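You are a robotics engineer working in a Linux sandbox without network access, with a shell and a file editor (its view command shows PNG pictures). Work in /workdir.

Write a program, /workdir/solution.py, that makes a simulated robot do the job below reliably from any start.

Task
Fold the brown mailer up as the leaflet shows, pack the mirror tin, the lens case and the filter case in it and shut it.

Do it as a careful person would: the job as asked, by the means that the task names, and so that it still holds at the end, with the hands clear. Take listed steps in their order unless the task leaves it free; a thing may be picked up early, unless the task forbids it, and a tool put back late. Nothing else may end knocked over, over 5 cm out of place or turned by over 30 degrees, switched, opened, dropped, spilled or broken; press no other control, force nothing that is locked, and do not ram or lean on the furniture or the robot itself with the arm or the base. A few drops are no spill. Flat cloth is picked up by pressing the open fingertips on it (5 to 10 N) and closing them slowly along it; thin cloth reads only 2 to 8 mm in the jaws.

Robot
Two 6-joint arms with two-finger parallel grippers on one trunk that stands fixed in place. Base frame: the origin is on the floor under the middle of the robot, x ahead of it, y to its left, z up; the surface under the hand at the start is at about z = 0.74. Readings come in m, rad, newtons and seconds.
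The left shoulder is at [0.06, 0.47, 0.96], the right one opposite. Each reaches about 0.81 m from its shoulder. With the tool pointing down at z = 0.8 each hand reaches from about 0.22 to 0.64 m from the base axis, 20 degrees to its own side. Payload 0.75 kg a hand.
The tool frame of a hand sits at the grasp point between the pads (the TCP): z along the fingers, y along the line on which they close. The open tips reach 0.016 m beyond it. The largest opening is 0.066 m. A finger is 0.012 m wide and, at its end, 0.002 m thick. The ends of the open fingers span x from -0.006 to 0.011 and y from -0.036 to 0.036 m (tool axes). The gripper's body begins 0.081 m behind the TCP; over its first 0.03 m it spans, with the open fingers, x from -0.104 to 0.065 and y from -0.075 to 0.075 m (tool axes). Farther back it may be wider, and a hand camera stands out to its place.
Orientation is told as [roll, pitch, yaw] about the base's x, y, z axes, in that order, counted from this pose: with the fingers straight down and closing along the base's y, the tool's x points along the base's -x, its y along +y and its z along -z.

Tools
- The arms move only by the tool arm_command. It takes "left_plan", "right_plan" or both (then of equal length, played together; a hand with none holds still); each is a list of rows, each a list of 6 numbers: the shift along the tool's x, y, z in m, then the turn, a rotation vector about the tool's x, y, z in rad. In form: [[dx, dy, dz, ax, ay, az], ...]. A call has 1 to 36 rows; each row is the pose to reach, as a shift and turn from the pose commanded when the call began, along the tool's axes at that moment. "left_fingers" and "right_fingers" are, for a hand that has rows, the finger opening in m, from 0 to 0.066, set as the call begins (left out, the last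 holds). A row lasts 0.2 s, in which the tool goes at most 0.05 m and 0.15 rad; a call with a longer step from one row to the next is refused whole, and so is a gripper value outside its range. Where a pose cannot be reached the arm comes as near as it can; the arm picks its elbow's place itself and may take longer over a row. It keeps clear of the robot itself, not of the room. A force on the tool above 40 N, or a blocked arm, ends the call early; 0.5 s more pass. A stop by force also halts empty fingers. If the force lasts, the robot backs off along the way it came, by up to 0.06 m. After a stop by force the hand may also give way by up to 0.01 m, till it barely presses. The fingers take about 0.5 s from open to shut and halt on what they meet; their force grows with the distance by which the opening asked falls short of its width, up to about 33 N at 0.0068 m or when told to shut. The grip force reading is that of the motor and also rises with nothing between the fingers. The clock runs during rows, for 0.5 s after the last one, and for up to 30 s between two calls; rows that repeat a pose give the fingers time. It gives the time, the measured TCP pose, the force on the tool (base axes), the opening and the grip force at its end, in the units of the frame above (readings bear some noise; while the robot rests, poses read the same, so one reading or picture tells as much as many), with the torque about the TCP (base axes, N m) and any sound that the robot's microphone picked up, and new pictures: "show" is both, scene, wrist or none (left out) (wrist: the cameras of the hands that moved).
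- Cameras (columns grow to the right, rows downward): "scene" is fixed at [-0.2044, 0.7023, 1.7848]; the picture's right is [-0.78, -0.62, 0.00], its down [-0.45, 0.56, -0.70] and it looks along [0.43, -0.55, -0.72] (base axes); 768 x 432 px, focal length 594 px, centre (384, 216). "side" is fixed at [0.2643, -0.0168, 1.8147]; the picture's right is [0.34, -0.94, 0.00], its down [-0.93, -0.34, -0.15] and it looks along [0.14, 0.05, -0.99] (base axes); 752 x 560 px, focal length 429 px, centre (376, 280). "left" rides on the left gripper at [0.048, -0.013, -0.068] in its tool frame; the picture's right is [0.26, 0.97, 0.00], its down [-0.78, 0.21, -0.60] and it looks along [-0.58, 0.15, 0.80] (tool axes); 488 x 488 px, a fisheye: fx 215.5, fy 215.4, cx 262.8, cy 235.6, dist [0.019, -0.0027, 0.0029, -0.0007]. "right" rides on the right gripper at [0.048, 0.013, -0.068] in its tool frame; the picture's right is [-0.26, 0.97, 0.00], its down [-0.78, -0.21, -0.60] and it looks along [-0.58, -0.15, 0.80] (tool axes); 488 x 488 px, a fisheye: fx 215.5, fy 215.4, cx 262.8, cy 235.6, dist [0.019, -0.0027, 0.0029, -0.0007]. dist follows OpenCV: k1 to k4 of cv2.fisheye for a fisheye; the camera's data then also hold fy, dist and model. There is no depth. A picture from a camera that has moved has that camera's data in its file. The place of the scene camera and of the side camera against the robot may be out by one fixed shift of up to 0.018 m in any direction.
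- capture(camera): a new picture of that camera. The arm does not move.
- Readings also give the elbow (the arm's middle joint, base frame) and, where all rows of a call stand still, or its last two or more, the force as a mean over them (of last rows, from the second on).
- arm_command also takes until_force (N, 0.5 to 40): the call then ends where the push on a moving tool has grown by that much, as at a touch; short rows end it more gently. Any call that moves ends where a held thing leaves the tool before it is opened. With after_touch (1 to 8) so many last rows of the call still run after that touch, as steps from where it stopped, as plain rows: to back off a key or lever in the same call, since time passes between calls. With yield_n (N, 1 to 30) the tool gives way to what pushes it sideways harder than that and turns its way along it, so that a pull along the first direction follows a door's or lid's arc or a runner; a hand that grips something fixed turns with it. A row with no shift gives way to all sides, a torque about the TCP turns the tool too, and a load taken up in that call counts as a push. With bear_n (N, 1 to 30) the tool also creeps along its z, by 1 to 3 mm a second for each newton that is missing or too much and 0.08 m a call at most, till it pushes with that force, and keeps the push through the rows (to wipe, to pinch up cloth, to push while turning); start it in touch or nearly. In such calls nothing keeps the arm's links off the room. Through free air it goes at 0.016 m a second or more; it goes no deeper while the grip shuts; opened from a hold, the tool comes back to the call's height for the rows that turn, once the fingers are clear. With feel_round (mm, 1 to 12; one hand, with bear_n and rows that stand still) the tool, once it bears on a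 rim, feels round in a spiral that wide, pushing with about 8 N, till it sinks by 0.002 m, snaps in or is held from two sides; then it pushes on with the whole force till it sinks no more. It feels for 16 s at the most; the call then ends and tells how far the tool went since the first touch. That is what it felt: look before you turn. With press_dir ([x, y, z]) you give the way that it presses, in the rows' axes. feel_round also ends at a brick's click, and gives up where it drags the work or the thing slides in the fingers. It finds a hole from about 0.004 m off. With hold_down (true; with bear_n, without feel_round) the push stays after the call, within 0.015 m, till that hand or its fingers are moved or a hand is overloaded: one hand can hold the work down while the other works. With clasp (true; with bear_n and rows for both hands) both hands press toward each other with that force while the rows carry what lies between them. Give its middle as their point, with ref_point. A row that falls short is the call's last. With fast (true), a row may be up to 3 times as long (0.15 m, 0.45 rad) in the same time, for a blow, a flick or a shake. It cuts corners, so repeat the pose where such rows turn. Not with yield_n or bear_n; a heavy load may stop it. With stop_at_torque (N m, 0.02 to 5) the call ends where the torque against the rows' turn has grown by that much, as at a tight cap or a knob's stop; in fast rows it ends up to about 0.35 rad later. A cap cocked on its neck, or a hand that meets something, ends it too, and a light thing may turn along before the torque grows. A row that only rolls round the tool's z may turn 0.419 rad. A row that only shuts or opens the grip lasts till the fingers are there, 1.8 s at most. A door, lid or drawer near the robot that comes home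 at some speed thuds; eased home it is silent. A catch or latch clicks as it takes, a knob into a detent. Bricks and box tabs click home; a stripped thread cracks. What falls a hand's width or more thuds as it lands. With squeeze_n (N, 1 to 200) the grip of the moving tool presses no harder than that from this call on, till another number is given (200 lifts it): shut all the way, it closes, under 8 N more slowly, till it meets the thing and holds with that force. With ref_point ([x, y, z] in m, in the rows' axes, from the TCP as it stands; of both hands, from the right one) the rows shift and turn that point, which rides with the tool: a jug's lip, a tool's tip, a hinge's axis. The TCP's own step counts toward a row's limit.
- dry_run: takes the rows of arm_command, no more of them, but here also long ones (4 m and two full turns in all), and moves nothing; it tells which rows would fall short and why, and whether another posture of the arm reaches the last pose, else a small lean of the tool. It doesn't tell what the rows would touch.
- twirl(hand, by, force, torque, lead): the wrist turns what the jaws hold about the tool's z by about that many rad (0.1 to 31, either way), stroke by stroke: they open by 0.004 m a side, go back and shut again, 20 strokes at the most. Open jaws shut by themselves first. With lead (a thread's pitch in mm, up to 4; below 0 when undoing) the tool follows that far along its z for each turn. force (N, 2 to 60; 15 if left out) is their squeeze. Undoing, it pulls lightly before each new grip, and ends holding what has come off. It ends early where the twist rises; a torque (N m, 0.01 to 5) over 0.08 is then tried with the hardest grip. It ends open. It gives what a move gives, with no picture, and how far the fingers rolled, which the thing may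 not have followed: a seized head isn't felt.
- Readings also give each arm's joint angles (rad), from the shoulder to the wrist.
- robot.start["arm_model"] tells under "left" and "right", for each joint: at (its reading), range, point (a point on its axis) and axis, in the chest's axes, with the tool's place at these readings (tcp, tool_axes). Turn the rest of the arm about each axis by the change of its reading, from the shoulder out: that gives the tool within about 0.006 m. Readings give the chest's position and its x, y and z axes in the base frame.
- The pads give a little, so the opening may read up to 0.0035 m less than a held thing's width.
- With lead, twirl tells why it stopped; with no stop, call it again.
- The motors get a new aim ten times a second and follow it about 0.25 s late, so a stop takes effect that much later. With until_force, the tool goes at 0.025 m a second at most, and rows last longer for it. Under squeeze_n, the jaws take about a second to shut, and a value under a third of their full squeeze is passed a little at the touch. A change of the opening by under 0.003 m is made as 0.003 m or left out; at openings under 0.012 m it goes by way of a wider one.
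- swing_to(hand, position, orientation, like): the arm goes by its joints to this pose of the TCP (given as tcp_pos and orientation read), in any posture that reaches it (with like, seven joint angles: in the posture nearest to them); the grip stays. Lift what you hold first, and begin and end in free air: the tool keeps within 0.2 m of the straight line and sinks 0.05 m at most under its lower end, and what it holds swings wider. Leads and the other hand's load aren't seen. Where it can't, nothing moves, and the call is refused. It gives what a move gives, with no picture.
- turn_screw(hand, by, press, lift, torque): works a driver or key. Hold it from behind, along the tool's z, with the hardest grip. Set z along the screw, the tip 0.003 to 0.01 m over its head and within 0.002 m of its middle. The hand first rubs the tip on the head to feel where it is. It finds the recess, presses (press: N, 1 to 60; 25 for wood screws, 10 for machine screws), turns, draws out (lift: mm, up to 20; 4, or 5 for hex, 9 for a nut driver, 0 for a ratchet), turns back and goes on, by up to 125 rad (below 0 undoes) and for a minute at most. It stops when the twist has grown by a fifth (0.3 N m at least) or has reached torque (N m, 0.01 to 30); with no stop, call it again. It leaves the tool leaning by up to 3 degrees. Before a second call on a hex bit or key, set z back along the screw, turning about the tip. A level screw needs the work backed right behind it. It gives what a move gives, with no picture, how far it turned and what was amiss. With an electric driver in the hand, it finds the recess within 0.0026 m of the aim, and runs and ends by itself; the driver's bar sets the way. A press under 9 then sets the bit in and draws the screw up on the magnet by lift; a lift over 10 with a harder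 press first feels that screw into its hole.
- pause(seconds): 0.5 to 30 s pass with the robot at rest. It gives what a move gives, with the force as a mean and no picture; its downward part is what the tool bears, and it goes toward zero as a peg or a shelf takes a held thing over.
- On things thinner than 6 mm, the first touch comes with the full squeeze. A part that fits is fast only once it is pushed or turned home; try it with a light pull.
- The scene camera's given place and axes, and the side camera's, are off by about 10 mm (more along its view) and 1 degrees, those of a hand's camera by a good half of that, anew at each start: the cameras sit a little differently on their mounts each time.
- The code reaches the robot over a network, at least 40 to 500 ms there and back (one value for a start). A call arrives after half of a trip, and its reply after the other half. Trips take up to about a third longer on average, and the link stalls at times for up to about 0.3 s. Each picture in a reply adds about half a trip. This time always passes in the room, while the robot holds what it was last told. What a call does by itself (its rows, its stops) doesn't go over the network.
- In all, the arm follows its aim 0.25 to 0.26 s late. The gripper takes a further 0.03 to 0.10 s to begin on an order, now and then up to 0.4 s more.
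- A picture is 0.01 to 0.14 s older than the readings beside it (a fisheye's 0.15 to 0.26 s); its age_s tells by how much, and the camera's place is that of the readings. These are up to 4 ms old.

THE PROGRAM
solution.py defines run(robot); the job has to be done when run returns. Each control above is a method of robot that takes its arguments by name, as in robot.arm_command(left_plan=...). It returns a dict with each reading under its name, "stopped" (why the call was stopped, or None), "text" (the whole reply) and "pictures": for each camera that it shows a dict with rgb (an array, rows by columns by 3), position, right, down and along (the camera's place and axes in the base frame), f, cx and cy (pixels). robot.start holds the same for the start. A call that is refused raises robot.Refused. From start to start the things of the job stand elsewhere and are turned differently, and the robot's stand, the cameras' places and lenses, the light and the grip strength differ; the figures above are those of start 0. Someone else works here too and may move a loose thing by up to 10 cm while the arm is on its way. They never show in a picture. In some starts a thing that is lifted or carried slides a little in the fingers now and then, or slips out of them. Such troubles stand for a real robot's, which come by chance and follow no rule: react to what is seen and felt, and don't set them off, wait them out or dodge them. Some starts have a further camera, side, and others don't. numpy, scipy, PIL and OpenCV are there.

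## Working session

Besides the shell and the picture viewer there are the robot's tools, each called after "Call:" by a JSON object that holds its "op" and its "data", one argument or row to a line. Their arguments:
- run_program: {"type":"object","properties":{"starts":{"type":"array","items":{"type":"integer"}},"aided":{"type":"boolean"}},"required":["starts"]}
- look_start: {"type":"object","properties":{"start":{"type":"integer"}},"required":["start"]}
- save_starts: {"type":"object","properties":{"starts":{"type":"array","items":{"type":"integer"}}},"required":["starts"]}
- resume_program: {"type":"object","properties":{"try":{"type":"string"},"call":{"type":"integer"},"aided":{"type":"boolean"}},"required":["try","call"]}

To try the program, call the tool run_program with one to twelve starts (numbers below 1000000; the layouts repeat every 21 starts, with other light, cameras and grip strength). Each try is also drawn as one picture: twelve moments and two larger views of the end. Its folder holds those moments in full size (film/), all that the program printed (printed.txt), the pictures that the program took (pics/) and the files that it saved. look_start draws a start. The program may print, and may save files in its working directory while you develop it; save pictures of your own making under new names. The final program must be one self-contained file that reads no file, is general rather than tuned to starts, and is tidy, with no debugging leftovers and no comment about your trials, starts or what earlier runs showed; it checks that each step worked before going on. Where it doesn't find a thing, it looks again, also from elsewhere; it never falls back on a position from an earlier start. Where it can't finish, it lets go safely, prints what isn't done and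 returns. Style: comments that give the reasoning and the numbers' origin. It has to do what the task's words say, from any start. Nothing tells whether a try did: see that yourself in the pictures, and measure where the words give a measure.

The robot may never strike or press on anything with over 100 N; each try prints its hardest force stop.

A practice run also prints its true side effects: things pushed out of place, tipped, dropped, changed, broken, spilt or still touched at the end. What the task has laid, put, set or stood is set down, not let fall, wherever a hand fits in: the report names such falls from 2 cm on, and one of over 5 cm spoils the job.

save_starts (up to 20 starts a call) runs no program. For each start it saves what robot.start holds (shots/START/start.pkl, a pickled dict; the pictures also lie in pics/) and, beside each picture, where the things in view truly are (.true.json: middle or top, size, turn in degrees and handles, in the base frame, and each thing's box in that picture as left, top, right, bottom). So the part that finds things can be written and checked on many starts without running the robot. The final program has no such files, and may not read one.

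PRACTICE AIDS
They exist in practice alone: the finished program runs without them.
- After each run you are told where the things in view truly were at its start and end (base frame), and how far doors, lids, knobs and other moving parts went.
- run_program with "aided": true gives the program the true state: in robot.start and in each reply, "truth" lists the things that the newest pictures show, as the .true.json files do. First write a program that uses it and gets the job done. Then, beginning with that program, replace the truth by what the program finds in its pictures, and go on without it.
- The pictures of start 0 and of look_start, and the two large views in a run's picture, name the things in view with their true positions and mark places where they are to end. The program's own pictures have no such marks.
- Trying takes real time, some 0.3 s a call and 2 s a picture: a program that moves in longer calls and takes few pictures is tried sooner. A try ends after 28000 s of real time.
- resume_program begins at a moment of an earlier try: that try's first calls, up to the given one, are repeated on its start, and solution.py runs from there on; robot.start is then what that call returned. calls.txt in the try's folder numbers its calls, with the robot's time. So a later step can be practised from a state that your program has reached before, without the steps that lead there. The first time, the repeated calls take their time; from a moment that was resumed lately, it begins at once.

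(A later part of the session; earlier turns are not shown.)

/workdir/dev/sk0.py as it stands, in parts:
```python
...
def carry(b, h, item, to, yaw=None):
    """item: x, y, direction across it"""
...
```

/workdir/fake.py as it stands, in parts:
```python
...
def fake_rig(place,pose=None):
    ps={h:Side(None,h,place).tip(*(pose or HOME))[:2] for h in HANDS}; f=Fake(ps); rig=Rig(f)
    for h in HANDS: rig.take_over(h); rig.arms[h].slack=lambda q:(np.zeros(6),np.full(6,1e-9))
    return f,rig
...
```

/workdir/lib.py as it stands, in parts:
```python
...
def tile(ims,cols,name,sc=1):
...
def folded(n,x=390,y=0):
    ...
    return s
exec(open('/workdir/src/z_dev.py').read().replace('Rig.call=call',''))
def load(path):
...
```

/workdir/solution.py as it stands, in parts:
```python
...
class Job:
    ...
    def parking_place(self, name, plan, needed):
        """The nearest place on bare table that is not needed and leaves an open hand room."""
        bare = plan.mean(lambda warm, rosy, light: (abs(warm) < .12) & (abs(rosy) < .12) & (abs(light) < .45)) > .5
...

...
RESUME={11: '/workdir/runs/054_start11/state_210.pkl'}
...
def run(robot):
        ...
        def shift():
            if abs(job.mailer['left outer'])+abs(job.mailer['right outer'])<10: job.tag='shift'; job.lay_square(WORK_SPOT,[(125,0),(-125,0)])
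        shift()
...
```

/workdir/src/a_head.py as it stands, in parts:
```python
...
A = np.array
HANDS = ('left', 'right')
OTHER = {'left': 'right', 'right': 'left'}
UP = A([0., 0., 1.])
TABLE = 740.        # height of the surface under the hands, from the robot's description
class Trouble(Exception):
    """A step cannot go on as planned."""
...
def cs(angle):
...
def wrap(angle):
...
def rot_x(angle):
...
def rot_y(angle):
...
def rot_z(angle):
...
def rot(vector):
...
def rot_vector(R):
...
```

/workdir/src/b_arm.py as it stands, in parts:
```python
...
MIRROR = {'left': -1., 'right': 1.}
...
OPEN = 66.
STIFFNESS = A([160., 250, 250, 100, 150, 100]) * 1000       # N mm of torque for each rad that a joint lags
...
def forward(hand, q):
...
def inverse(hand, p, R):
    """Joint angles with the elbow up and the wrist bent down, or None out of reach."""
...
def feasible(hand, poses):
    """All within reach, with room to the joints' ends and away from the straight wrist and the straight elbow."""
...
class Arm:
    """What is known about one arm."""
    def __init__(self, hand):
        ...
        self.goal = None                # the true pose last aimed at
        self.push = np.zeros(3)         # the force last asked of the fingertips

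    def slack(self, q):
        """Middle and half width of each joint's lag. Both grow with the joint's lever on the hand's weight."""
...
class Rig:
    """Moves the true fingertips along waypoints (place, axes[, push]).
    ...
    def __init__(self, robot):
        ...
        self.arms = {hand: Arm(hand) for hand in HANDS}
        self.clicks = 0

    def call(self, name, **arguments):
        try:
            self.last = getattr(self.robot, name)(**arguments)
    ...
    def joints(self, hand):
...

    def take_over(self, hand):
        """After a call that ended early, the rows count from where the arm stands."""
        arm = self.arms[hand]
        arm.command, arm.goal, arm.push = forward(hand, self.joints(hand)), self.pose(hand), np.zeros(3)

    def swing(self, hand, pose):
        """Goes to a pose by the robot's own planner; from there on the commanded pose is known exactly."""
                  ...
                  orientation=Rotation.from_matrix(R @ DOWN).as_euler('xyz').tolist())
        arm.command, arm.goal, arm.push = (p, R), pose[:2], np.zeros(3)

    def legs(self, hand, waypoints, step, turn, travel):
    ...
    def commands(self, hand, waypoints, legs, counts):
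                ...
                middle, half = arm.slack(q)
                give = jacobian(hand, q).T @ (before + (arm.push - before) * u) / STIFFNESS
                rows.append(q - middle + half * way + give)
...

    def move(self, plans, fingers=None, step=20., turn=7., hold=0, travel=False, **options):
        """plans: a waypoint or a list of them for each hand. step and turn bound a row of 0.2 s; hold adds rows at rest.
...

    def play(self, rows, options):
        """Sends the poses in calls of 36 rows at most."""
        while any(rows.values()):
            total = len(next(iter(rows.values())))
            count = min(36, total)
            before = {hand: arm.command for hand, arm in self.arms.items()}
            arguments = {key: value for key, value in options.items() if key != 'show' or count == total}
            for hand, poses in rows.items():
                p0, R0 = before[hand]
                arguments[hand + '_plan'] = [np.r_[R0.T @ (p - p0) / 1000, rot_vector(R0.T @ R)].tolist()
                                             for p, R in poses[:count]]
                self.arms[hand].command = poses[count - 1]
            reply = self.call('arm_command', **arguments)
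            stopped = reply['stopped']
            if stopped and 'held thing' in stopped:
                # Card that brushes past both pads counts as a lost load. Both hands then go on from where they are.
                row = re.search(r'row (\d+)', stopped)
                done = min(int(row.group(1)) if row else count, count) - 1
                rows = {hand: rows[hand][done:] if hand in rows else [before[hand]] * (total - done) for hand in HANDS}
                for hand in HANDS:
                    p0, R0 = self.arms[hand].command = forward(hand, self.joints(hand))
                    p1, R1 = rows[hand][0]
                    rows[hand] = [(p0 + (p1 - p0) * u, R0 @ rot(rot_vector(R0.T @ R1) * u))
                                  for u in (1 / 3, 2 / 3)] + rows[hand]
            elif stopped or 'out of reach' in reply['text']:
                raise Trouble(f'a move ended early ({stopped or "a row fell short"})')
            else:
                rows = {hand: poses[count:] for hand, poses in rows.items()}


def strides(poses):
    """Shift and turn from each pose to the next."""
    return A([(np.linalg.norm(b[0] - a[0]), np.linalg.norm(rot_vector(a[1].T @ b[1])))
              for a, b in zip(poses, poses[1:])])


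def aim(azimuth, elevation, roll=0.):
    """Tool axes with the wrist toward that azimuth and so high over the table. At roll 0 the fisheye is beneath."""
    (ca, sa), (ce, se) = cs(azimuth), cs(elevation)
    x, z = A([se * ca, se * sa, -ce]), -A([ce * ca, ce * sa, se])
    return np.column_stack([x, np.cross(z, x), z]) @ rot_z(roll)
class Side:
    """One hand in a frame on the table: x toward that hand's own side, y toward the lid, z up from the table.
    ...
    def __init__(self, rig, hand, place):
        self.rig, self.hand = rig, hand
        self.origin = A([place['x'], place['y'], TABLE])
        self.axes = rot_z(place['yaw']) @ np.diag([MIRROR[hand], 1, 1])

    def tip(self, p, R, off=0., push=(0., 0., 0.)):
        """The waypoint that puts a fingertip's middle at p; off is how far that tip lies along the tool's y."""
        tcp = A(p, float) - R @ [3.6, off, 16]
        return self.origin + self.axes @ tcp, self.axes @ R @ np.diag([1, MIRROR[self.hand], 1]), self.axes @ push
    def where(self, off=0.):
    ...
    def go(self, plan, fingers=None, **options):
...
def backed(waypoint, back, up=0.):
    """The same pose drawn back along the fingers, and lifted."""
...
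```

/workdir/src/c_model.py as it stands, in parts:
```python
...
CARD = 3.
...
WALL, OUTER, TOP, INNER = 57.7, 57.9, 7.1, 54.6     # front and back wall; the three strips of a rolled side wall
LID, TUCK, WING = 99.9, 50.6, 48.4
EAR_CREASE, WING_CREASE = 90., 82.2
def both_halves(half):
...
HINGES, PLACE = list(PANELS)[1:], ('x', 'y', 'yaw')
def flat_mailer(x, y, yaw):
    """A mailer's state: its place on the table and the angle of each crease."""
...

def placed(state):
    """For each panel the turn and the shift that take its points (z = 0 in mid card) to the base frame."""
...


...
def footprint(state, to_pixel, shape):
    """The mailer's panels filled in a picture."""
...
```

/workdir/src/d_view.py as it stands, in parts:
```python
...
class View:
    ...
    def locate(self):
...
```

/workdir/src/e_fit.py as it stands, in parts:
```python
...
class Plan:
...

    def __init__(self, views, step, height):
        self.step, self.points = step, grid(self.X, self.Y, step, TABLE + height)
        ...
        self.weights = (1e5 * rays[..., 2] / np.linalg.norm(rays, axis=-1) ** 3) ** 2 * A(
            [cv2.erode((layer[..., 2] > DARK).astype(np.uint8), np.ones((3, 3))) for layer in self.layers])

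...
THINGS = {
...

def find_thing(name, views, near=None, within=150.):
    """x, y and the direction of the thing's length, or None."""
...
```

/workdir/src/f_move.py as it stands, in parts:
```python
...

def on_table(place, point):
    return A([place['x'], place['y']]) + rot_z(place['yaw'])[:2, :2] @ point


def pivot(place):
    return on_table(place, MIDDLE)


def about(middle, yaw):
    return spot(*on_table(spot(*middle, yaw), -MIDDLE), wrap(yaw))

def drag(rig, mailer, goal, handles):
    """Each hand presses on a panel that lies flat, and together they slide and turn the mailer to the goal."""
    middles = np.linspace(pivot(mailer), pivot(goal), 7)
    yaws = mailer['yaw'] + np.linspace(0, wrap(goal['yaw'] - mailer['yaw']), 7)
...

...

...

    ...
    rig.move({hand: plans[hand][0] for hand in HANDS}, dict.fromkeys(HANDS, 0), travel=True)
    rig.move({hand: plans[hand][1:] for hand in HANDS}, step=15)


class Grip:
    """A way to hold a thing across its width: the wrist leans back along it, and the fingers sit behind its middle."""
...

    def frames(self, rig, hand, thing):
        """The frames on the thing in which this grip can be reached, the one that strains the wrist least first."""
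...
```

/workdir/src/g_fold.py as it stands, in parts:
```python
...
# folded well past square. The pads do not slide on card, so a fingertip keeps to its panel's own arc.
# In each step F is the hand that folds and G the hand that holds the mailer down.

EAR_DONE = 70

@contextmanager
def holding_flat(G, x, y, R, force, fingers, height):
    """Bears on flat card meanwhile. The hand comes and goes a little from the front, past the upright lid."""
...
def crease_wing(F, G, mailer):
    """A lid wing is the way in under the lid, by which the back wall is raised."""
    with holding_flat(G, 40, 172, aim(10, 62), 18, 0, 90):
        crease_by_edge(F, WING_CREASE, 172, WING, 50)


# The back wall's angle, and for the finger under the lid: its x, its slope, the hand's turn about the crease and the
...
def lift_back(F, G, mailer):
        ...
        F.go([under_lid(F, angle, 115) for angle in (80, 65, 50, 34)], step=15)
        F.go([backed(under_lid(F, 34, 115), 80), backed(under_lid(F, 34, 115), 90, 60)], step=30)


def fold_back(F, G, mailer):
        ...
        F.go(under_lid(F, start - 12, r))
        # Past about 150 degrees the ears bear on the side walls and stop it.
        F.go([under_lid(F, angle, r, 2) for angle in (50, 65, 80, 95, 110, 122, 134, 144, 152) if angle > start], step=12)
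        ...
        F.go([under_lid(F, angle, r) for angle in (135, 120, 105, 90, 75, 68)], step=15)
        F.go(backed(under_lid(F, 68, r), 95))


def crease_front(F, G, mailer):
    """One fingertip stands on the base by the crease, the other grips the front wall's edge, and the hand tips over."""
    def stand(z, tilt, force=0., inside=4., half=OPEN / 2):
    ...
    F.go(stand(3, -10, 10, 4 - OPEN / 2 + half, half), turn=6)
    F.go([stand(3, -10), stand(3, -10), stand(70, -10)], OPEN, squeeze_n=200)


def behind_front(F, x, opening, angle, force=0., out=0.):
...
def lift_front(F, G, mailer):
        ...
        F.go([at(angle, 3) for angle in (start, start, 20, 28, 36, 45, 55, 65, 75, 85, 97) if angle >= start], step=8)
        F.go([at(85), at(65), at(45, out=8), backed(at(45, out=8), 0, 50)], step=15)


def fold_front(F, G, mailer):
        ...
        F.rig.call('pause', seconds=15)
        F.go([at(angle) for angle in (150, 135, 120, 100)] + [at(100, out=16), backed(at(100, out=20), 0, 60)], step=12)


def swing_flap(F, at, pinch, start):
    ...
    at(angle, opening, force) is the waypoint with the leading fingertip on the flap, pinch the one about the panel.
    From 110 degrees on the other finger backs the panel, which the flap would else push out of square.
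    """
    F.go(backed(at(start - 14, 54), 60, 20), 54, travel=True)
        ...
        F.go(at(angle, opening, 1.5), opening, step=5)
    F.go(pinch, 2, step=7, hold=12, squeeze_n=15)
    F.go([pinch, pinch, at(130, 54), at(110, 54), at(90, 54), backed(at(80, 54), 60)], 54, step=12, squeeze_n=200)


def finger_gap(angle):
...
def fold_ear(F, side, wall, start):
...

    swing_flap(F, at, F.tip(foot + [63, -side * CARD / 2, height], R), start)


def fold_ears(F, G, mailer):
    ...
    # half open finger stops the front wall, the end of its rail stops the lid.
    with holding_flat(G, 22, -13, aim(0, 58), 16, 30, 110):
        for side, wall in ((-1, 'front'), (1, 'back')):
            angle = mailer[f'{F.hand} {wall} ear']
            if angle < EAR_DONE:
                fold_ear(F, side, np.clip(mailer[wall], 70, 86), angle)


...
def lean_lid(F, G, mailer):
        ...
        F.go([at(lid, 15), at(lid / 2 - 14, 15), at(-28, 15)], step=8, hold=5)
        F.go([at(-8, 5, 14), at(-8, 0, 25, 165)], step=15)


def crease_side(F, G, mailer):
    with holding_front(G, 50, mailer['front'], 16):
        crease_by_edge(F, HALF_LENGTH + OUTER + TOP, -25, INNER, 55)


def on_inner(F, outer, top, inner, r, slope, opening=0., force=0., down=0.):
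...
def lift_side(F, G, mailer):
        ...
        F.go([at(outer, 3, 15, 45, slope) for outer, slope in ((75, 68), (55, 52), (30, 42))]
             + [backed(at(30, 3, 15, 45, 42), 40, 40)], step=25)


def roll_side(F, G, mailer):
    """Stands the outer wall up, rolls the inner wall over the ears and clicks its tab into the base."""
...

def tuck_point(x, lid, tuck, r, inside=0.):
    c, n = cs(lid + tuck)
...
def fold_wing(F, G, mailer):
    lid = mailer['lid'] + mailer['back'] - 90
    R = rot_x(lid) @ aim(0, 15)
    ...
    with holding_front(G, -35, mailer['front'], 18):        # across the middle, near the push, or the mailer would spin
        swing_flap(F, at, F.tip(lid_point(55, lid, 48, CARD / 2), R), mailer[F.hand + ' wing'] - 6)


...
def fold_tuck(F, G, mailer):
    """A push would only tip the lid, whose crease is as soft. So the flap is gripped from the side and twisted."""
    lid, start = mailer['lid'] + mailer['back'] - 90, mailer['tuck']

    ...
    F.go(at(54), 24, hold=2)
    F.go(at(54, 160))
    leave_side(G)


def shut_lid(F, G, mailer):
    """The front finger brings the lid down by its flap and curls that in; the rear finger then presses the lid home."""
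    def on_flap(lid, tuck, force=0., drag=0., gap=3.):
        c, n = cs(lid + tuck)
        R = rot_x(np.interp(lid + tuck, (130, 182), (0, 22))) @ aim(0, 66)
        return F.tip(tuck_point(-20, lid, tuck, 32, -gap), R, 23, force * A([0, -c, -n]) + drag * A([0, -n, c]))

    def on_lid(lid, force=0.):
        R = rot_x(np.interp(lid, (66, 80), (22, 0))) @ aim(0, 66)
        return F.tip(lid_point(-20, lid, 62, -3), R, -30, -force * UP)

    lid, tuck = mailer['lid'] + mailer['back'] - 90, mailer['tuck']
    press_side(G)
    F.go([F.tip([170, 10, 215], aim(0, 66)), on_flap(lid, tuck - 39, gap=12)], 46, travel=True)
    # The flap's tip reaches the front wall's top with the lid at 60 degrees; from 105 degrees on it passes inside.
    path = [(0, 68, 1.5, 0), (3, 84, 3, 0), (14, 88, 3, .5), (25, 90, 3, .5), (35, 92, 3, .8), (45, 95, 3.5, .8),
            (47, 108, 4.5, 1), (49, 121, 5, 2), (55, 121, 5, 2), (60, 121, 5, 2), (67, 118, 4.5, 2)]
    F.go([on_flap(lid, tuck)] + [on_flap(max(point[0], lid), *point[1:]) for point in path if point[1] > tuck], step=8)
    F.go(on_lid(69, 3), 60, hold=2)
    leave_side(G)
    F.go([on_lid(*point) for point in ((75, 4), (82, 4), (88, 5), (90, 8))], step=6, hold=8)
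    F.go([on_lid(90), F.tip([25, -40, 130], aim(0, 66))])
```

```bash
cd /workdir && cat > w6.py <<'E'
exec(open('lib.py').read())
ims=[]
for f in sorted(glob.glob('runs/056_start11/inside_*.pkl')):
    d=load(f); v=d['V'][0]; ims.append(v.lens['rgb'])
for n in (359,393,415):
    d=load('runs/056_start11/look_%d.pkl'%n); ims.append(d['V'][0].lens['rgb'])
tile(ims,3,'a',1)
E
python3 w6.py; python3 tr.py 056_start11 313 360 l | cut -c1-150
```

```text
314 pick:1335 l lag[1,0,0] F[0,-4,0] w66 q5:72 | 389 -11 -86 l-1 
315 pick:1338 l lag[0,0,1] F[0,1,2] w66 q5:65 | 389 -11 -86 l-1 
316 pick:1339 l lag[-1,-1,0] F[0,-3,2] w66 q5:57 | 389 -11 -86 l-1 
317 pick:1340 l lag[-1,-1,-1] F[0,-3,8] w48 q5:57 | 389 -11 -86 l-1 
318 pick:1341 l lag[1,-1,0] F[-1,-1,-3] w48 q5:64 | 389 -11 -86 l-1 
319 carry_in:1376 l lag[1,-2,-1] F[6,-3,0] w48 q5:62 | 389 -11 -86 l-1 
320 carry_in:1379 l lag[0,0,1] F[5,-3,3] w48 q5:53 | 389 -11 -86 l-1 
321 carry_in:1380 l lag[-1,0,-1] F[0,-1,2] w56 q5:53 | 389 -11 -86 l-1 
322 carry_in:1381 l lag[1,0,-1] F[1,-2,-2] w56 q5:56 | 389 -11 -86 l-1 
323 pack_at_end:1368 l lag[1,-1,-1] F[8,-3,1] w0 q5:63 | 389 -11 -86 l-1 
324 pack_at_end:1369 l lag[0,-1,-2] F[7,-2,1] w0 q5:59 | 389 -11 -86 l-1 
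325 pack_at_end:1370 l lag[-1,1,0] F[1,1,-3] w0 q5:69 | 389 -11 -86 l-1 
326 look_inside:1386 l lag[0,0,0] F[7,-5,-1] w66 q5:88 | 389 -11 -86 l-1 
327 look_inside:1387 l lag[-2,1,1] F[-3,3,-1] w66 q5:56 | 389 -11 -86 l-1 
328 look:1280 l lag[1,-1,-2] F[-1,1,1] w66 q5:46 r lag[-1,0,0] F[-2,5,-2] w66 q5:47 | 389 -11 -86 l-1 
330 pick:1335 l lag[1,0,1] F[1,-5,0] w66 q5:79 | 389 -11 -86 l-1 
331 pick:1338 l lag[0,-2,0] F[-1,2,2] w66 q5:74 | 389 -11 -86 l-1 
332 pick:1339 l lag[0,-2,-1] F[1,-4,2] w66 q5:67 | 389 -11 -86 l-1 
333 pick:1340 l lag[0,1,-1] F[1,0,-2] w45 q5:67 | 389 -11 -86 l-1 
334 pick:1341 l lag[0,0,0] F[1,0,-4] w45 q5:73 | 389 -11 -86 l-1 
335 carry_in:1376 l lag[0,-1,-2] F[8,-3,-1] w45 q5:72 | 389 -11 -86 l-1 
336 carry_in:1379 l lag[-3,1,3] F[-2,1,0] w45 q5:63 | 389 -11 -86 l-1 
337 carry_in:1380 l lag[2,0,-4] F[-2,1,1] w52 q5:63 | 389 -11 -86 l-1 
338 carry_in:1381 l lag[0,-1,0] F[1,-1,-3] w52 q5:66 | 389 -11 -86 l-1 
339 pack_at_end:1368 l lag[0,1,1] F[-8,4,-2] w0 q5:58 | 389 -11 -86 l-1 
340 pack_at_end:1369 l lag[0,1,0] F[-9,3,-3] w0 q5:56 | 389 -11 -86 l-1 
341 pack_at_end:1370 l lag[1,0,-1] F[1,0,-3] w0 q5:68 | 389 -11 -86 l-1 
342 look_inside:1386 l lag[0,1,-1] F[9,-6,-1] w66 q5:88 | 389 -11 -86 l-1 
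343 look_inside:1387 l lag[-1,0,2] F[-4,3,0] w66 q5:56 | 389 -11 -86 l-1 
344 look:1280 l lag[1,1,0] F[0,1,1] w66 q5:46 r lag[0,1,1] F[0,-4,0] w66 q5:47 | 389 -11 -86 l-1 
346 pick:1335 r lag[2,-2,-1] F[-1,-1,1] w66 q5:56 | 389 -11 -86 l-1 
347 pick:1338 r lag[-1,0,-1] F[1,2,2] w66 q5:49 | 389 -11 -86 l-1 
348 pick:1339 r lag[1,-1,-1] F[-1,1,2] w66 q5:40 | 389 -11 -86 l-1 
349 pick:1340 r lag[0,0,-1] F[0,1,0] w39 q5:40 | 389 -11 -86 l-1 
350 pick:1341 r lag[1,0,-1] F[1,0,-3] w39 q5:48 | 389 -11 -86 l-1 
351 carry_in:1376 r lag[3,-2,-1] F[6,-4,0] w39 q5:75 | 389 -11 -86 l-1 
352 carry_in:1379 r lag[-3,1,11] F[5,-4,13] w39 q5:66 | 389 -11 -86 l-1 
353 carry_in:1380 r lag[-1,-2,-4] F[3,-3,1] w46 q5:66 | 389 -11 -86 l-1 
354 carry_in:1381 r lag[1,0,-2] F[0,0,-2] w46 q5:69 | 389 -11 -86 l-1 
355 pack:1398 r lag[1,-1,0] F[1,-1,-2] w46 q5:81 | 389 -11 -86 l-1 
356 look_inside:1386 r lag[1,0,0] F[-1,-1,-3] w66 q5:85 | 389 -11 -86 l-1 
357 look_inside:1387 r lag[-2,1,2] F[-3,4,-1] w66 q5:59 | 389 -11 -86 l-1 
358 look:1280 l lag[0,-1,2] F[1,0,-2] w66 q5:46 r lag[-1,0,0] F[-2,5,-1] w66 q5:47 | 389 -11 -86 l-1 
360 holding_front:1008 l lag[2,-1,-1] F[4,-3,0] w30 q5:34 | 389 -11 -86 l-1 
```

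View /workdir/v/a.png

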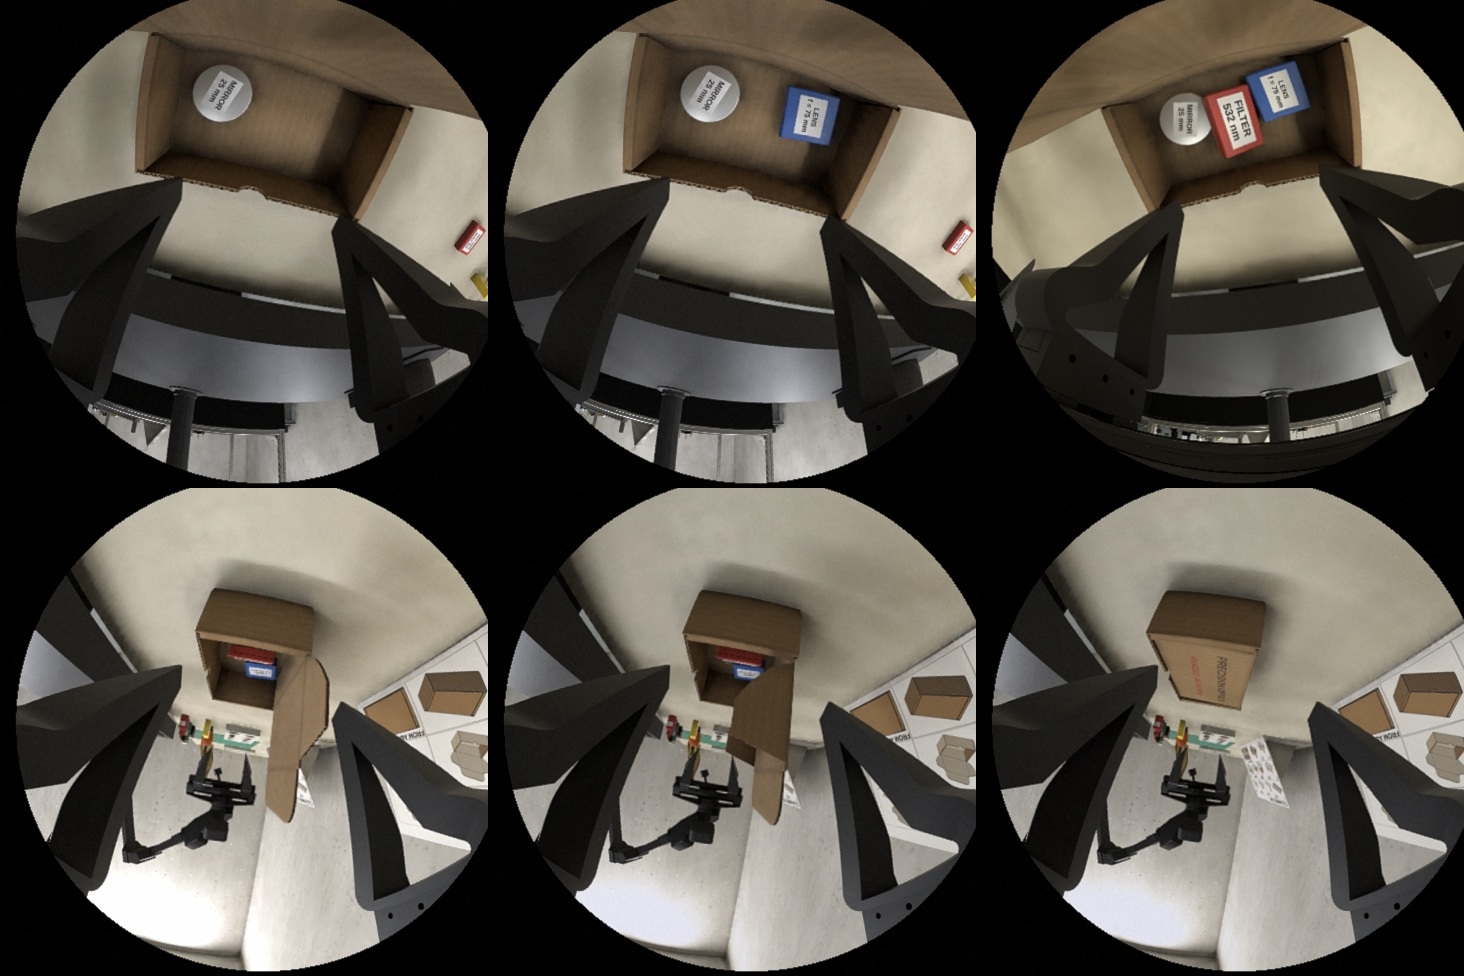

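```bash
cd /workdir && cat > w7.py <<'E'
import pickle,glob,sys,numpy as np,collections
D=collections.defaultdict(list); W=collections.defaultdict(list)
for f in sum([glob.glob(f'runs/{p}*/trace.pkl') for p in sys.argv[1:]],[]):
    for e in pickle.load(open(f,'rb')):
        n=e['where'].split(':')[0]
        D[n].append(max(np.linalg.norm(e[h]['F']) for h in('left','right')))
        for h in('left','right'):
            if e[h]['moved'] and e[h]['w']<16 and n in('swing_flap','holding_front','holding_ear','fold_tuck','roll_side'): W[n].append(round(e[h]['w'],1))
for n,v in D.items():
    if max(v)>22: print(n,np.round(sorted(v)[::-1][:6]))
for n,v in W.items(): print(n,sorted(collections.Counter(np.round(v)).items()).__repr__().replace('np.float64','').replace('.0',''))
E
python3 w7.py 054 055 056; python3 tr.py 056_start11 405 415 l,t,b,rw,lw | cut -c1-170
```

```text
holding_flat [32. 31. 31. 30. 27. 26.]
crease_by_edge [27. 26. 26. 26. 26. 26.]
lift_back [26. 25. 25. 25. 25. 25.]
fold_back [34. 34. 34. 34. 34. 33.]
crease_front [29. 29. 28. 28. 27. 27.]
lift_front [28. 27. 27. 27. 26. 26.]
fold_front [35. 35. 34. 34. 34. 33.]
swing_flap [37. 36. 34. 34. 26. 26.]
holding_front [28. 20. 14. 12. 12. 12.]
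lift_side [29. 27. 27. 11. 11. 10.]
swing_flap [((5), 1), ((6), 1), ((7), 9), ((8), 3)]
roll_side [((0), 7), ((8), 4), ((9), 5), ((10), 6), ((14), 1), ((15), 2)]
holding_front [((2), 3), ((3), 20)]
holding_ear [((2), 9), ((8), 3)]
fold_tuck [((2), 3)]
406 press_side:1147 r lag[-1,1,1] F[-1,0,2] w0 q5:64 | 389 -12 -87 b90 l1 t50 lw96 rw96 
407 press_side:1148 r lag[-3,-2,-1] F[-2,0,16] w0 q5:60 | 389 -12 -87 b90 l1 t50 lw96 rw96 
408 shut_lid:1186 l lag[2,0,-2] F[4,-5,-1] w46 q5:86 | 389 -13 -87 b90 l1 t50 lw96 rw96 
409 shut_lid:1190 l lag[0,8,11] F[3,-2,12] w48 q5:28 | 390 -14 -87 b91 l48 t123 lw96 rw97 
410 shut_lid:1191 l lag[3,14,4] F[0,8,11] w63 q5:30 | 385 -13 -85 b91 l52 t122 lw96 rw97 
411 leave_side:1152 r lag[0,-1,-2] F[-1,3,-3] w0 q5:67 | 377 -16 -83 b91 l61 t105 lw96 rw96 
412 shut_lid:1193 l lag[2,0,-2] F[1,0,12] w60 q5:43 | 372 -15 -83 b91 l91 t88 lw96 rw96 
413 shut_lid:1194 l lag[1,1,0] F[-5,4,-2] w60 q5:48 | 372 -15 -83 b91 l91 t88 lw96 rw96 
414 look:1280 l lag[1,0,1] F[-4,4,0] w66 q5:46 r lag[0,-1,-2] F[1,1,-3] w66 q5:47 | 372 -15 -83 b91 l91 t88 lw96 rw96 
```

```bash
cd /workdir && cp -r src src_056 && python3 - <<'E'
import re
def sub(f,a,b,n=1):
    s=open(f).read(); assert s.count(a)>=1,(f,a); open(f,'w').write(s.replace(a,b) if n==0 else s.replace(a,b,n))
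f='src/e_fit.py'
sub(f,"def __init__(self, views, step, height):","def __init__(self, views, step, height, dark=DARK):")
sub(f,"(layer[..., 2] > DARK).astype","(layer[..., 2] > dark).astype")
s=open(f).read(); i=s.index("def find_thing(")
s=s[:i]+'''def find_thing(name, views, allowed, packed=False):
    """x, y and the direction of the thing's length, or None. allowed tells at which points it may lie."""
    length, width, disc, height, colour = THINGS[name]
    plan = Plan(views, 2, height + CARD * packed, DARK - 1.5 * packed)      # it is dark between the walls
    plan.layers[..., 0] -= WARM * packed        # and the ground is card there
    own, foreign = plan.mean(colour), 1 - plan.mean(lambda *c: 1 - colour(*c))
    cases = plan.mean(lambda *c: THINGS['lens case'][4](*c) + THINGS['filter case'][4](*c))
    # Its colour has to end at its edge. A case has a white label, and the tin is not to be taken for that.
    u, v = np.moveaxis(grid((-50, 51), (-50, 51), plan.step, 0)[..., :2], -1, 0)
    scores, allowed = {}, allowed(plan.points[..., :2])
    for turn in [0] if disc else range(0, 90 if length == width else 180, 3):
        c, s = cs(turn)
        edge = np.hypot(u, v) - length / 2 if disc else np.maximum(abs(u * c + v * s) - length / 2,
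                                                                   abs(v * c - u * s) - width / 2)
        body = np.clip(.5 - edge / 2, 0, 1) * (edge > (-99 if disc else -7))
        ring, label = np.clip(.5 + edge / 2, 0, 1) * (edge < 12), 1. * (edge < (0 if disc else -14))
        scores[turn] = (cv2.filter2D(own, -1, body / body.sum()) - cv2.filter2D(foreign, -1, ring / ring.sum())
                        - cv2.filter2D(cases, -1, label / label.sum()) * (4 if disc else .5)) * allowed
    x, y, turn, score = plan.best(scores)
    return A([x, y, turn]) if score > .25 else None
'''
open(f,'w').write(s)
f='src/c_model.py'
sub(f,'''def placed(state):''','''def on_table(place, point):
    return A([place['x'], place['y']]) + rot_z(place['yaw'])[:2, :2] @ point


def in_frame(place, points):
    return (points - [place['x'], place['y']]) @ rot_z(place['yaw'])[:2, :2]


def placed(state):''')
sub('src/f_move.py','''def on_table(place, point):
    return A([place['x'], place['y']]) + rot_z(place['yaw'])[:2, :2] @ point


''','')
E
cat > w5.py <<'E'
exec(open('lib.py').read())
_b=Plan.best
def best(s,sc):
    r=_b(s,sc); Plan.score=r[3]; return r
Plan.best=best
m0=load('runs/056_start11/look_313.pkl')['fit']
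for f in sorted(glob.glob('runs/056_start11/inside_*.pkl')):
    d=load(f); v=d['V'][0]; t=d['truth']
    m,(v.pose,),share=fit_mailer([v],m0,dict(x=8,y=8,yaw=3,lid=3),(1.5,.4),(15,8,5,3,3)); print(A([m[k]-m0[k] for k in PLACE]),round(share,2))
    for n in THINGS:
        r=find_thing(n,[v],lambda p:np.all(abs(in_frame(m,p))<[68,34],-1),True); T=d['T'][n]
        print('  ',n,round(Plan.score,2),None if r is None else (in_frame(m,r[:2]).round(1),round(r[2]-m['yaw'])%90),in_frame(t,A(T['centre'][:2])*1e3).round(1),round(T['yaw']-t['yaw'])%90)
E
python3 w5.py
```

```text
[ 2.7  -1.2  -0.19] 0.95
   lens case 0.0 None [-350.7   30.5] 87
   filter case 0.0 None [370.  -41.9] 87
   mirror tin 0.97 (array([-43.3,  10.5]), 86) [-43.2  13. ] 70
[ 2.03 -1.12 -0.2 ] 0.87
   lens case 0.8 (array([43.3, 15.7]), 8) [42.3 17.1] 8
   filter case 0.0 None [370.  -41.9] 87
   mirror tin 0.97 (array([-43.1,  11.2]), 86) [-43.2  13. ] 70
[ 0.24  0.45 -0.09] 0.92
   lens case 0.8 (array([45. , 17.3]), 8) [42.3 17.1] 8
   filter case 0.62 (array([-0.3, -1.8]), 2) [-3.   0.2] 2
   mirror tin 0.84 (array([-47.4,  13.3]), 86) [-44.1  14.1] 70
```

```bash
cd /workdir && python3 - <<'E'
def sub(f,a,b,n=1):
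    s=open(f).read(); assert s.count(a)>=1,(f,a); open(f,'w').write(s.replace(a,b) if n==0 else s.replace(a,b,n))
f='src/b_arm.py'
sub(f,"""        self.push = np.zeros(3)         # the force last asked of the fingertips
""","""        self.push = np.zeros(3)         # the force last asked of the fingertips
        self.sure = False               # whether the commanded pose is known exactly
""")
sub(f,"""        self.clicks = 0

""","""        self.clicks = 0
        self.effort = 1.        # scales all pushes

""")
sub(f,'''    def take_over(self, hand):
        """After a call that ended early, the rows count from where the arm stands."""
        arm = self.arms[hand]
        arm.command, arm.goal, arm.push = forward(hand, self.joints(hand)), self.pose(hand), np.zeros(3)

''','''    def take_over(self, hand):
        """Makes the next move start from where the hand has got to."""
        self.arms[hand].goal, self.arms[hand].push = self.pose(hand), np.zeros(3)

''')
sub(f,"""        arm.command, arm.goal, arm.push = (p, R), pose[:2], np.zeros(3)
""","""        arm.command, arm.goal, arm.push, arm.sure = (p, R), pose[:2], np.zeros(3), True
""")
sub(f,"(before + (arm.push - before) * u) / STIFFNESS","(before + (arm.push - before) * u) * self.effort / STIFFNESS")
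s=open(f).read(); i=s.index("    def play(self"); j=s.index("def strides(")
s=s[:i]+'''    def play(self, rows, options):
        """Sends the poses in calls of 36 rows at most."""
        while any(rows.values()):
            total = len(next(iter(rows.values())))
            count = min(36, total)
            arguments = {key: value for key, value in options.items() if key != 'show' or count == total}
            for hand, poses in rows.items():
                p0, R0 = self.arms[hand].command
                arguments[hand + '_plan'] = [np.r_[R0.T @ (p - p0) / 1000, rot_vector(R0.T @ R)].tolist()
                                             for p, R in poses[:count]]
            reply = self.call('arm_command', **arguments)
            stopped = reply['stopped'] or ('a row fell short' if 'out of reach' in reply['text'] else None)
            if not stopped:
                for hand, poses in rows.items():
                    self.arms[hand].command, rows[hand] = poses[count - 1], poses[count:]
                continue
            # After a stop the rows of both arms count from where they stand.
            rows = {hand: rows.get(hand, [arm.command] * total) for hand, arm in self.arms.items()}
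            for hand, arm in self.arms.items():
                arm.command, arm.sure = forward(hand, self.joints(hand)), False
            if 'held thing' not in stopped:
                self.effort *= .9 if 'force' in stopped else 1
                raise Trouble(f'a move ended early ({stopped})')
            # Card that brushes past both pads counts as a lost load too. So the move goes on; its step checks later.
            row = re.search(r'row (\\d+)', stopped)
            for hand, arm in self.arms.items():
                rest = rows[hand][min(int(row.group(1)) if row else count, count) - 1:]
                (p0, R0), (p1, R1) = arm.command, rest[0]
                rows[hand] = [(p0 + (p1 - p0) * u, R0 @ rot(rot_vector(R0.T @ R1) * u)) for u in (1 / 3, 2 / 3)] + rest

    def back_off(self, hand):
        """Lets go, and leaves along the fingers and then toward the hand's own side."""
        self.take_over(hand)
        here = self.arms[hand].goal
        p, R = backed(here, 65)
        self.move({hand: here}, {hand: OPEN}, hold=3, squeeze_n=200)
        self.move({hand: [(p, R), (p + [0, -70 * MIRROR[hand], 30], R)]}, step=15)


'''+s[j:]
open(f,'w').write(s)
sub(f,'''        self.rig, self.hand = rig, hand
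        self.origin = A([place['x'], place['y'], TABLE])
        self.axes = rot_z(place['yaw']) @ np.diag([MIRROR[hand], 1, 1])
''','''        self.rig, self.hand = rig, hand
        self.anchor(place)

    def anchor(self, place):
        self.origin = A([place['x'], place['y'], TABLE])
        self.axes = rot_z(place['yaw']) @ np.diag([MIRROR[self.hand], 1, 1])
''')

f='src/g_fold.py'
sub(f,"""# In each step F is the hand that folds and G the hand that holds the mailer down.
""","""# In each step F is the hand that folds and G the hand that holds the mailer down. A step returns the angles at which
# it should have left the creases; the pictures then tell whether it did.
""")
sub(f,"""        crease_by_edge(F, WING_CREASE, 172, WING, 50)
""","""        crease_by_edge(F, WING_CREASE, 172, WING, 50)
    return {F.hand + ' wing': 16}
""")
sub(f,"""backed(under_lid(F, 34, 115), 90, 60)], step=30)
""","""backed(under_lid(F, 34, 115), 90, 60)], step=30)
    return dict(back=40)
""")
sub(f,"""        F.go(backed(under_lid(F, 68, r), 95))
""","""        F.go(backed(under_lid(F, 68, r), 95))
    return dict(back=85, lid=10)
""")
sub(f,"""stand(70, -10)], OPEN, squeeze_n=200)
""","""stand(70, -10)], OPEN, squeeze_n=200)
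    return dict(front=12)
""")
sub(f,"""backed(at(45, out=8), 0, 50)], step=15)
""","""backed(at(45, out=8), 0, 50)], step=15)
    return dict(front=43)
""")
sub(f,"""backed(at(100, out=20), 0, 60)], step=12)
""","""backed(at(100, out=20), 0, 60)], step=12)
    return {'front': 90, 'left front ear': -22, 'right front ear': -22}     # the side walls have bent the ears back
""")
sub(f,"""    From 110 degrees on the other finger backs the panel, which the flap would else push out of square.
""","""    From 110 degrees on the other finger backs the panel, which the flap would else push out of square. Gives the angle
    at which the flap should rest: a pinch of more than one card's thickness tells that it came along.
""")
sub(f,"""    F.go(pinch, 2, step=7, hold=12, squeeze_n=15)
""","""    F.go(pinch, 2, step=7, hold=9, squeeze_n=15)
    pinched = F.rig.opening(F.hand) > CARD + 1
""")
sub(f,"""backed(at(80, 54), 60)], 54, step=12, squeeze_n=200)
""","""backed(at(80, 54), 60)], 54, step=12, squeeze_n=200)
    return 94 if pinched else 30
""")
sub(f,"""    swing_flap(F, at, F.tip(foot + [63, -side * CARD / 2, height], R), start)
""","""    return swing_flap(F, at, F.tip(foot + [63, -side * CARD / 2, height], R), start)
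""")
sub(f,"""    with holding_flat(G, 22, -13, aim(0, 58), 16, 30, 110):
        for side, wall in ((-1, 'front'), (1, 'back')):
            angle = mailer[f'{F.hand} {wall} ear']
            if angle < EAR_DONE:
                fold_ear(F, side, np.clip(mailer[wall], 70, 86), angle)
""","""    changes = {}
    with holding_flat(G, 22, -13, aim(0, 58), 16, 30, 110):
        for side, wall in ((-1, 'front'), (1, 'back')):
            ear = f'{F.hand} {wall} ear'
            if mailer[ear] < EAR_DONE:
                changes[ear] = fold_ear(F, side, np.clip(mailer[wall], 70, 86), min(mailer[ear], 0))
    return changes
""")
sub(f,'''@contextmanager
def holding_ear(''','''def carry(goal, F, G, mailer):
    """Slides the mailer by its front wall, once no panel is left that lies flat."""
    with holding_front(F, -20, mailer['front'], 0):
        F.anchor(goal)
    return goal


@contextmanager
def holding_ear(''')
sub(f,"""at(-8, 0, 25, 165)], step=15)
""","""at(-8, 0, 25, 165)], step=15)
    return {'lid': -4, 'back': 84, F.hand + ' wing': 0}
""")
sub(f,"""-25, INNER, 55)
""","""-25, INNER, 55)
    return {'front': 90, F.hand + ' top': 7, F.hand + ' inner': 7}
""")
sub(f,"""45, 42), 40, 40)], step=25)
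""","""45, 42), 40, 40)], step=25)
    return {F.hand + ' outer': 41, F.hand + ' top': 10, F.hand + ' inner': 8}
""")
s=open(f).read(); i=s.index("def roll_side("); j=s.index("def tuck_point(")
s=s[:i]+'''STRIPS = 'outer', 'top', 'inner'
ASTRIDE = rot_x(23) @ aim(0, 90, 90)        # a finger on either side of a side wall, the hand clear of the upright lid


def roll_side(F, G, mailer):
    """Stands the outer wall up, rolls the inner wall over the ears and locks it."""
    outer, top, inner = (mailer[f'{F.hand} {strip}'] for strip in STRIPS)

    def at(outer, least_top, least_inner, *arguments):
        return on_inner(F, outer, max(top - 4, least_top), max(inner - 4, least_inner), *arguments)

    # The ear of a back wall that leans out stands too high for the top strip to fold over it.
    with holding_ear(G, mailer['back']):
        first = at(min(outer - 10, 45), 3, 15, 17, 40, 40)
        F.go(backed(first, 50, 30), 40, travel=True)
        F.go(first)
        # The push is close to the narrow top strip, so that this is folded too and not only the inner wall.
        F.go([at(angle, 5, 20, 17, slope, 40, 1.5) for angle, slope in ((45, 43), (60, 53), (75, 68), (91, 80))], step=8)
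        F.go([at(91, *angles, 18, slope, 40, 2, 2) for *angles, slope in ((35, 28, 85), (60, 34, 88), (85, 42, 90))], step=5)
        # With the other finger behind the outer wall, the hand wipes the inner wall down and pinches it at its foot.
        clicks = F.rig.clicks
        for z, opening in ((36, 36), (24, 34), (13, 32)):
            F.go(F.tip([83 + (36 - z) / 23, -8, z], ASTRIDE), opening, step=5)
        F.go(F.tip([90, -8, 12], ASTRIDE), 0, step=2, hold=5, squeeze_n=14)
    F.go(F.tip([87, -8, 13], ASTRIDE), 20, hold=2, squeeze_n=200)
    return dict(click_home(F, clicks), back=89)


def lock_side(F, G, mailer):
    """For a side wall that stands but was not heard to click."""
    F.go([F.tip([170, -25, 115], ASTRIDE), F.tip([88, -25, 105], ASTRIDE)], 40, travel=True)
    return click_home(F, F.rig.clicks)


def click_home(F, clicks):
    """The tab stands over its slot. Gripped at the top and rolled inward, the inner wall sinks till it clicks."""
    def rolled(angle, force=0.):
        return F.tip(A([93., -8, 53]) + rot_y(-angle) @ [-3, 0, -4], rot_y(-angle) @ ASTRIDE, 0, -force * UP)

    F.go(F.tip([88, -8, 49], ASTRIDE), step=8, hold=1)
    F.go(rolled(0), 0, hold=8, squeeze_n=17)
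    for angle in (8, 14, 20, 26, 32):
        F.go(rolled(angle, 6), turn=2.3, hold=1)
        if F.rig.clicks > clicks:
            break
    # A wall that has not caught springs open, and would wedge between half open fingers.
    F.go(rolled(angle), OPEN, hold=3, squeeze_n=200)
    F.go([rolled(10), F.tip([90, -25, 105], ASTRIDE), F.tip([170, -25, 115], ASTRIDE)])
    clicked = F.rig.clicks > clicks
    angles = zip((*STRIPS, 'front ear', 'back ear'), (90, 85, 95, 90, 90) if clicked else (50, 32, 72))
    return {F.hand + ' clicked': clicked, **{f'{F.hand} {name}': angle for name, angle in angles}}


def lid_angle(mailer):
    """0 upright and 90 shut, however the back wall leans."""
    return mailer['lid'] + mailer['back'] - 90


'''+s[j:]
s=s.replace("lid = mailer['lid'] + mailer['back'] - 90","lid = lid_angle(mailer)").replace("lid, start = mailer['lid'] + mailer['back'] - 90,","lid, start = lid_angle(mailer),")
s=s[:s.index("def shut_lid(")]+'''def shut_lid(F, G, mailer):
    """The front finger brings the lid down by its flap. With the rear one on the lid, the jaws then curl the flap in."""
    def on_flap(lid, tuck, force=0., drag=0., gap=3.):
        c, n = cs(lid + tuck)
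        return F.tip(tuck_point(-20, lid, tuck, 32, -gap), aim(0, 66), 27, force * A([0, -c, -n]) + drag * A([0, -n, c]))

    def on_lid(lid, tilt, opening, force):
        c, n = cs(lid)
        return F.tip(lid_point(-20, lid, 56, -3), rot_x(tilt) @ aim(0, 66), -opening / 2, force * A([0, -c, -n]))

    lid, tuck, aside = lid_angle(mailer), mailer['tuck'], F.tip([170, 10, 215], aim(0, 66))
    if lid < 62:
        press_side(G)
        F.go([aside, on_flap(lid, tuck - 39, gap=12)], 54, travel=True)
        path = [(0, 68, 1.5, 0), (3, 84, 3, 0), (14, 88, 3, .5), (25, 90, 3, .5), (35, 92, 3, .8), (45, 95, 3.5, .8)]
        F.go([on_flap(lid, min(tuck, 90))] + [on_flap(max(point[0], lid), *point[1:]) for point in path if point[1] > tuck],
             step=8)
        # The flap's tip reaches the front wall's top with the lid at 60 degrees. From 105 degrees on it passes inside,
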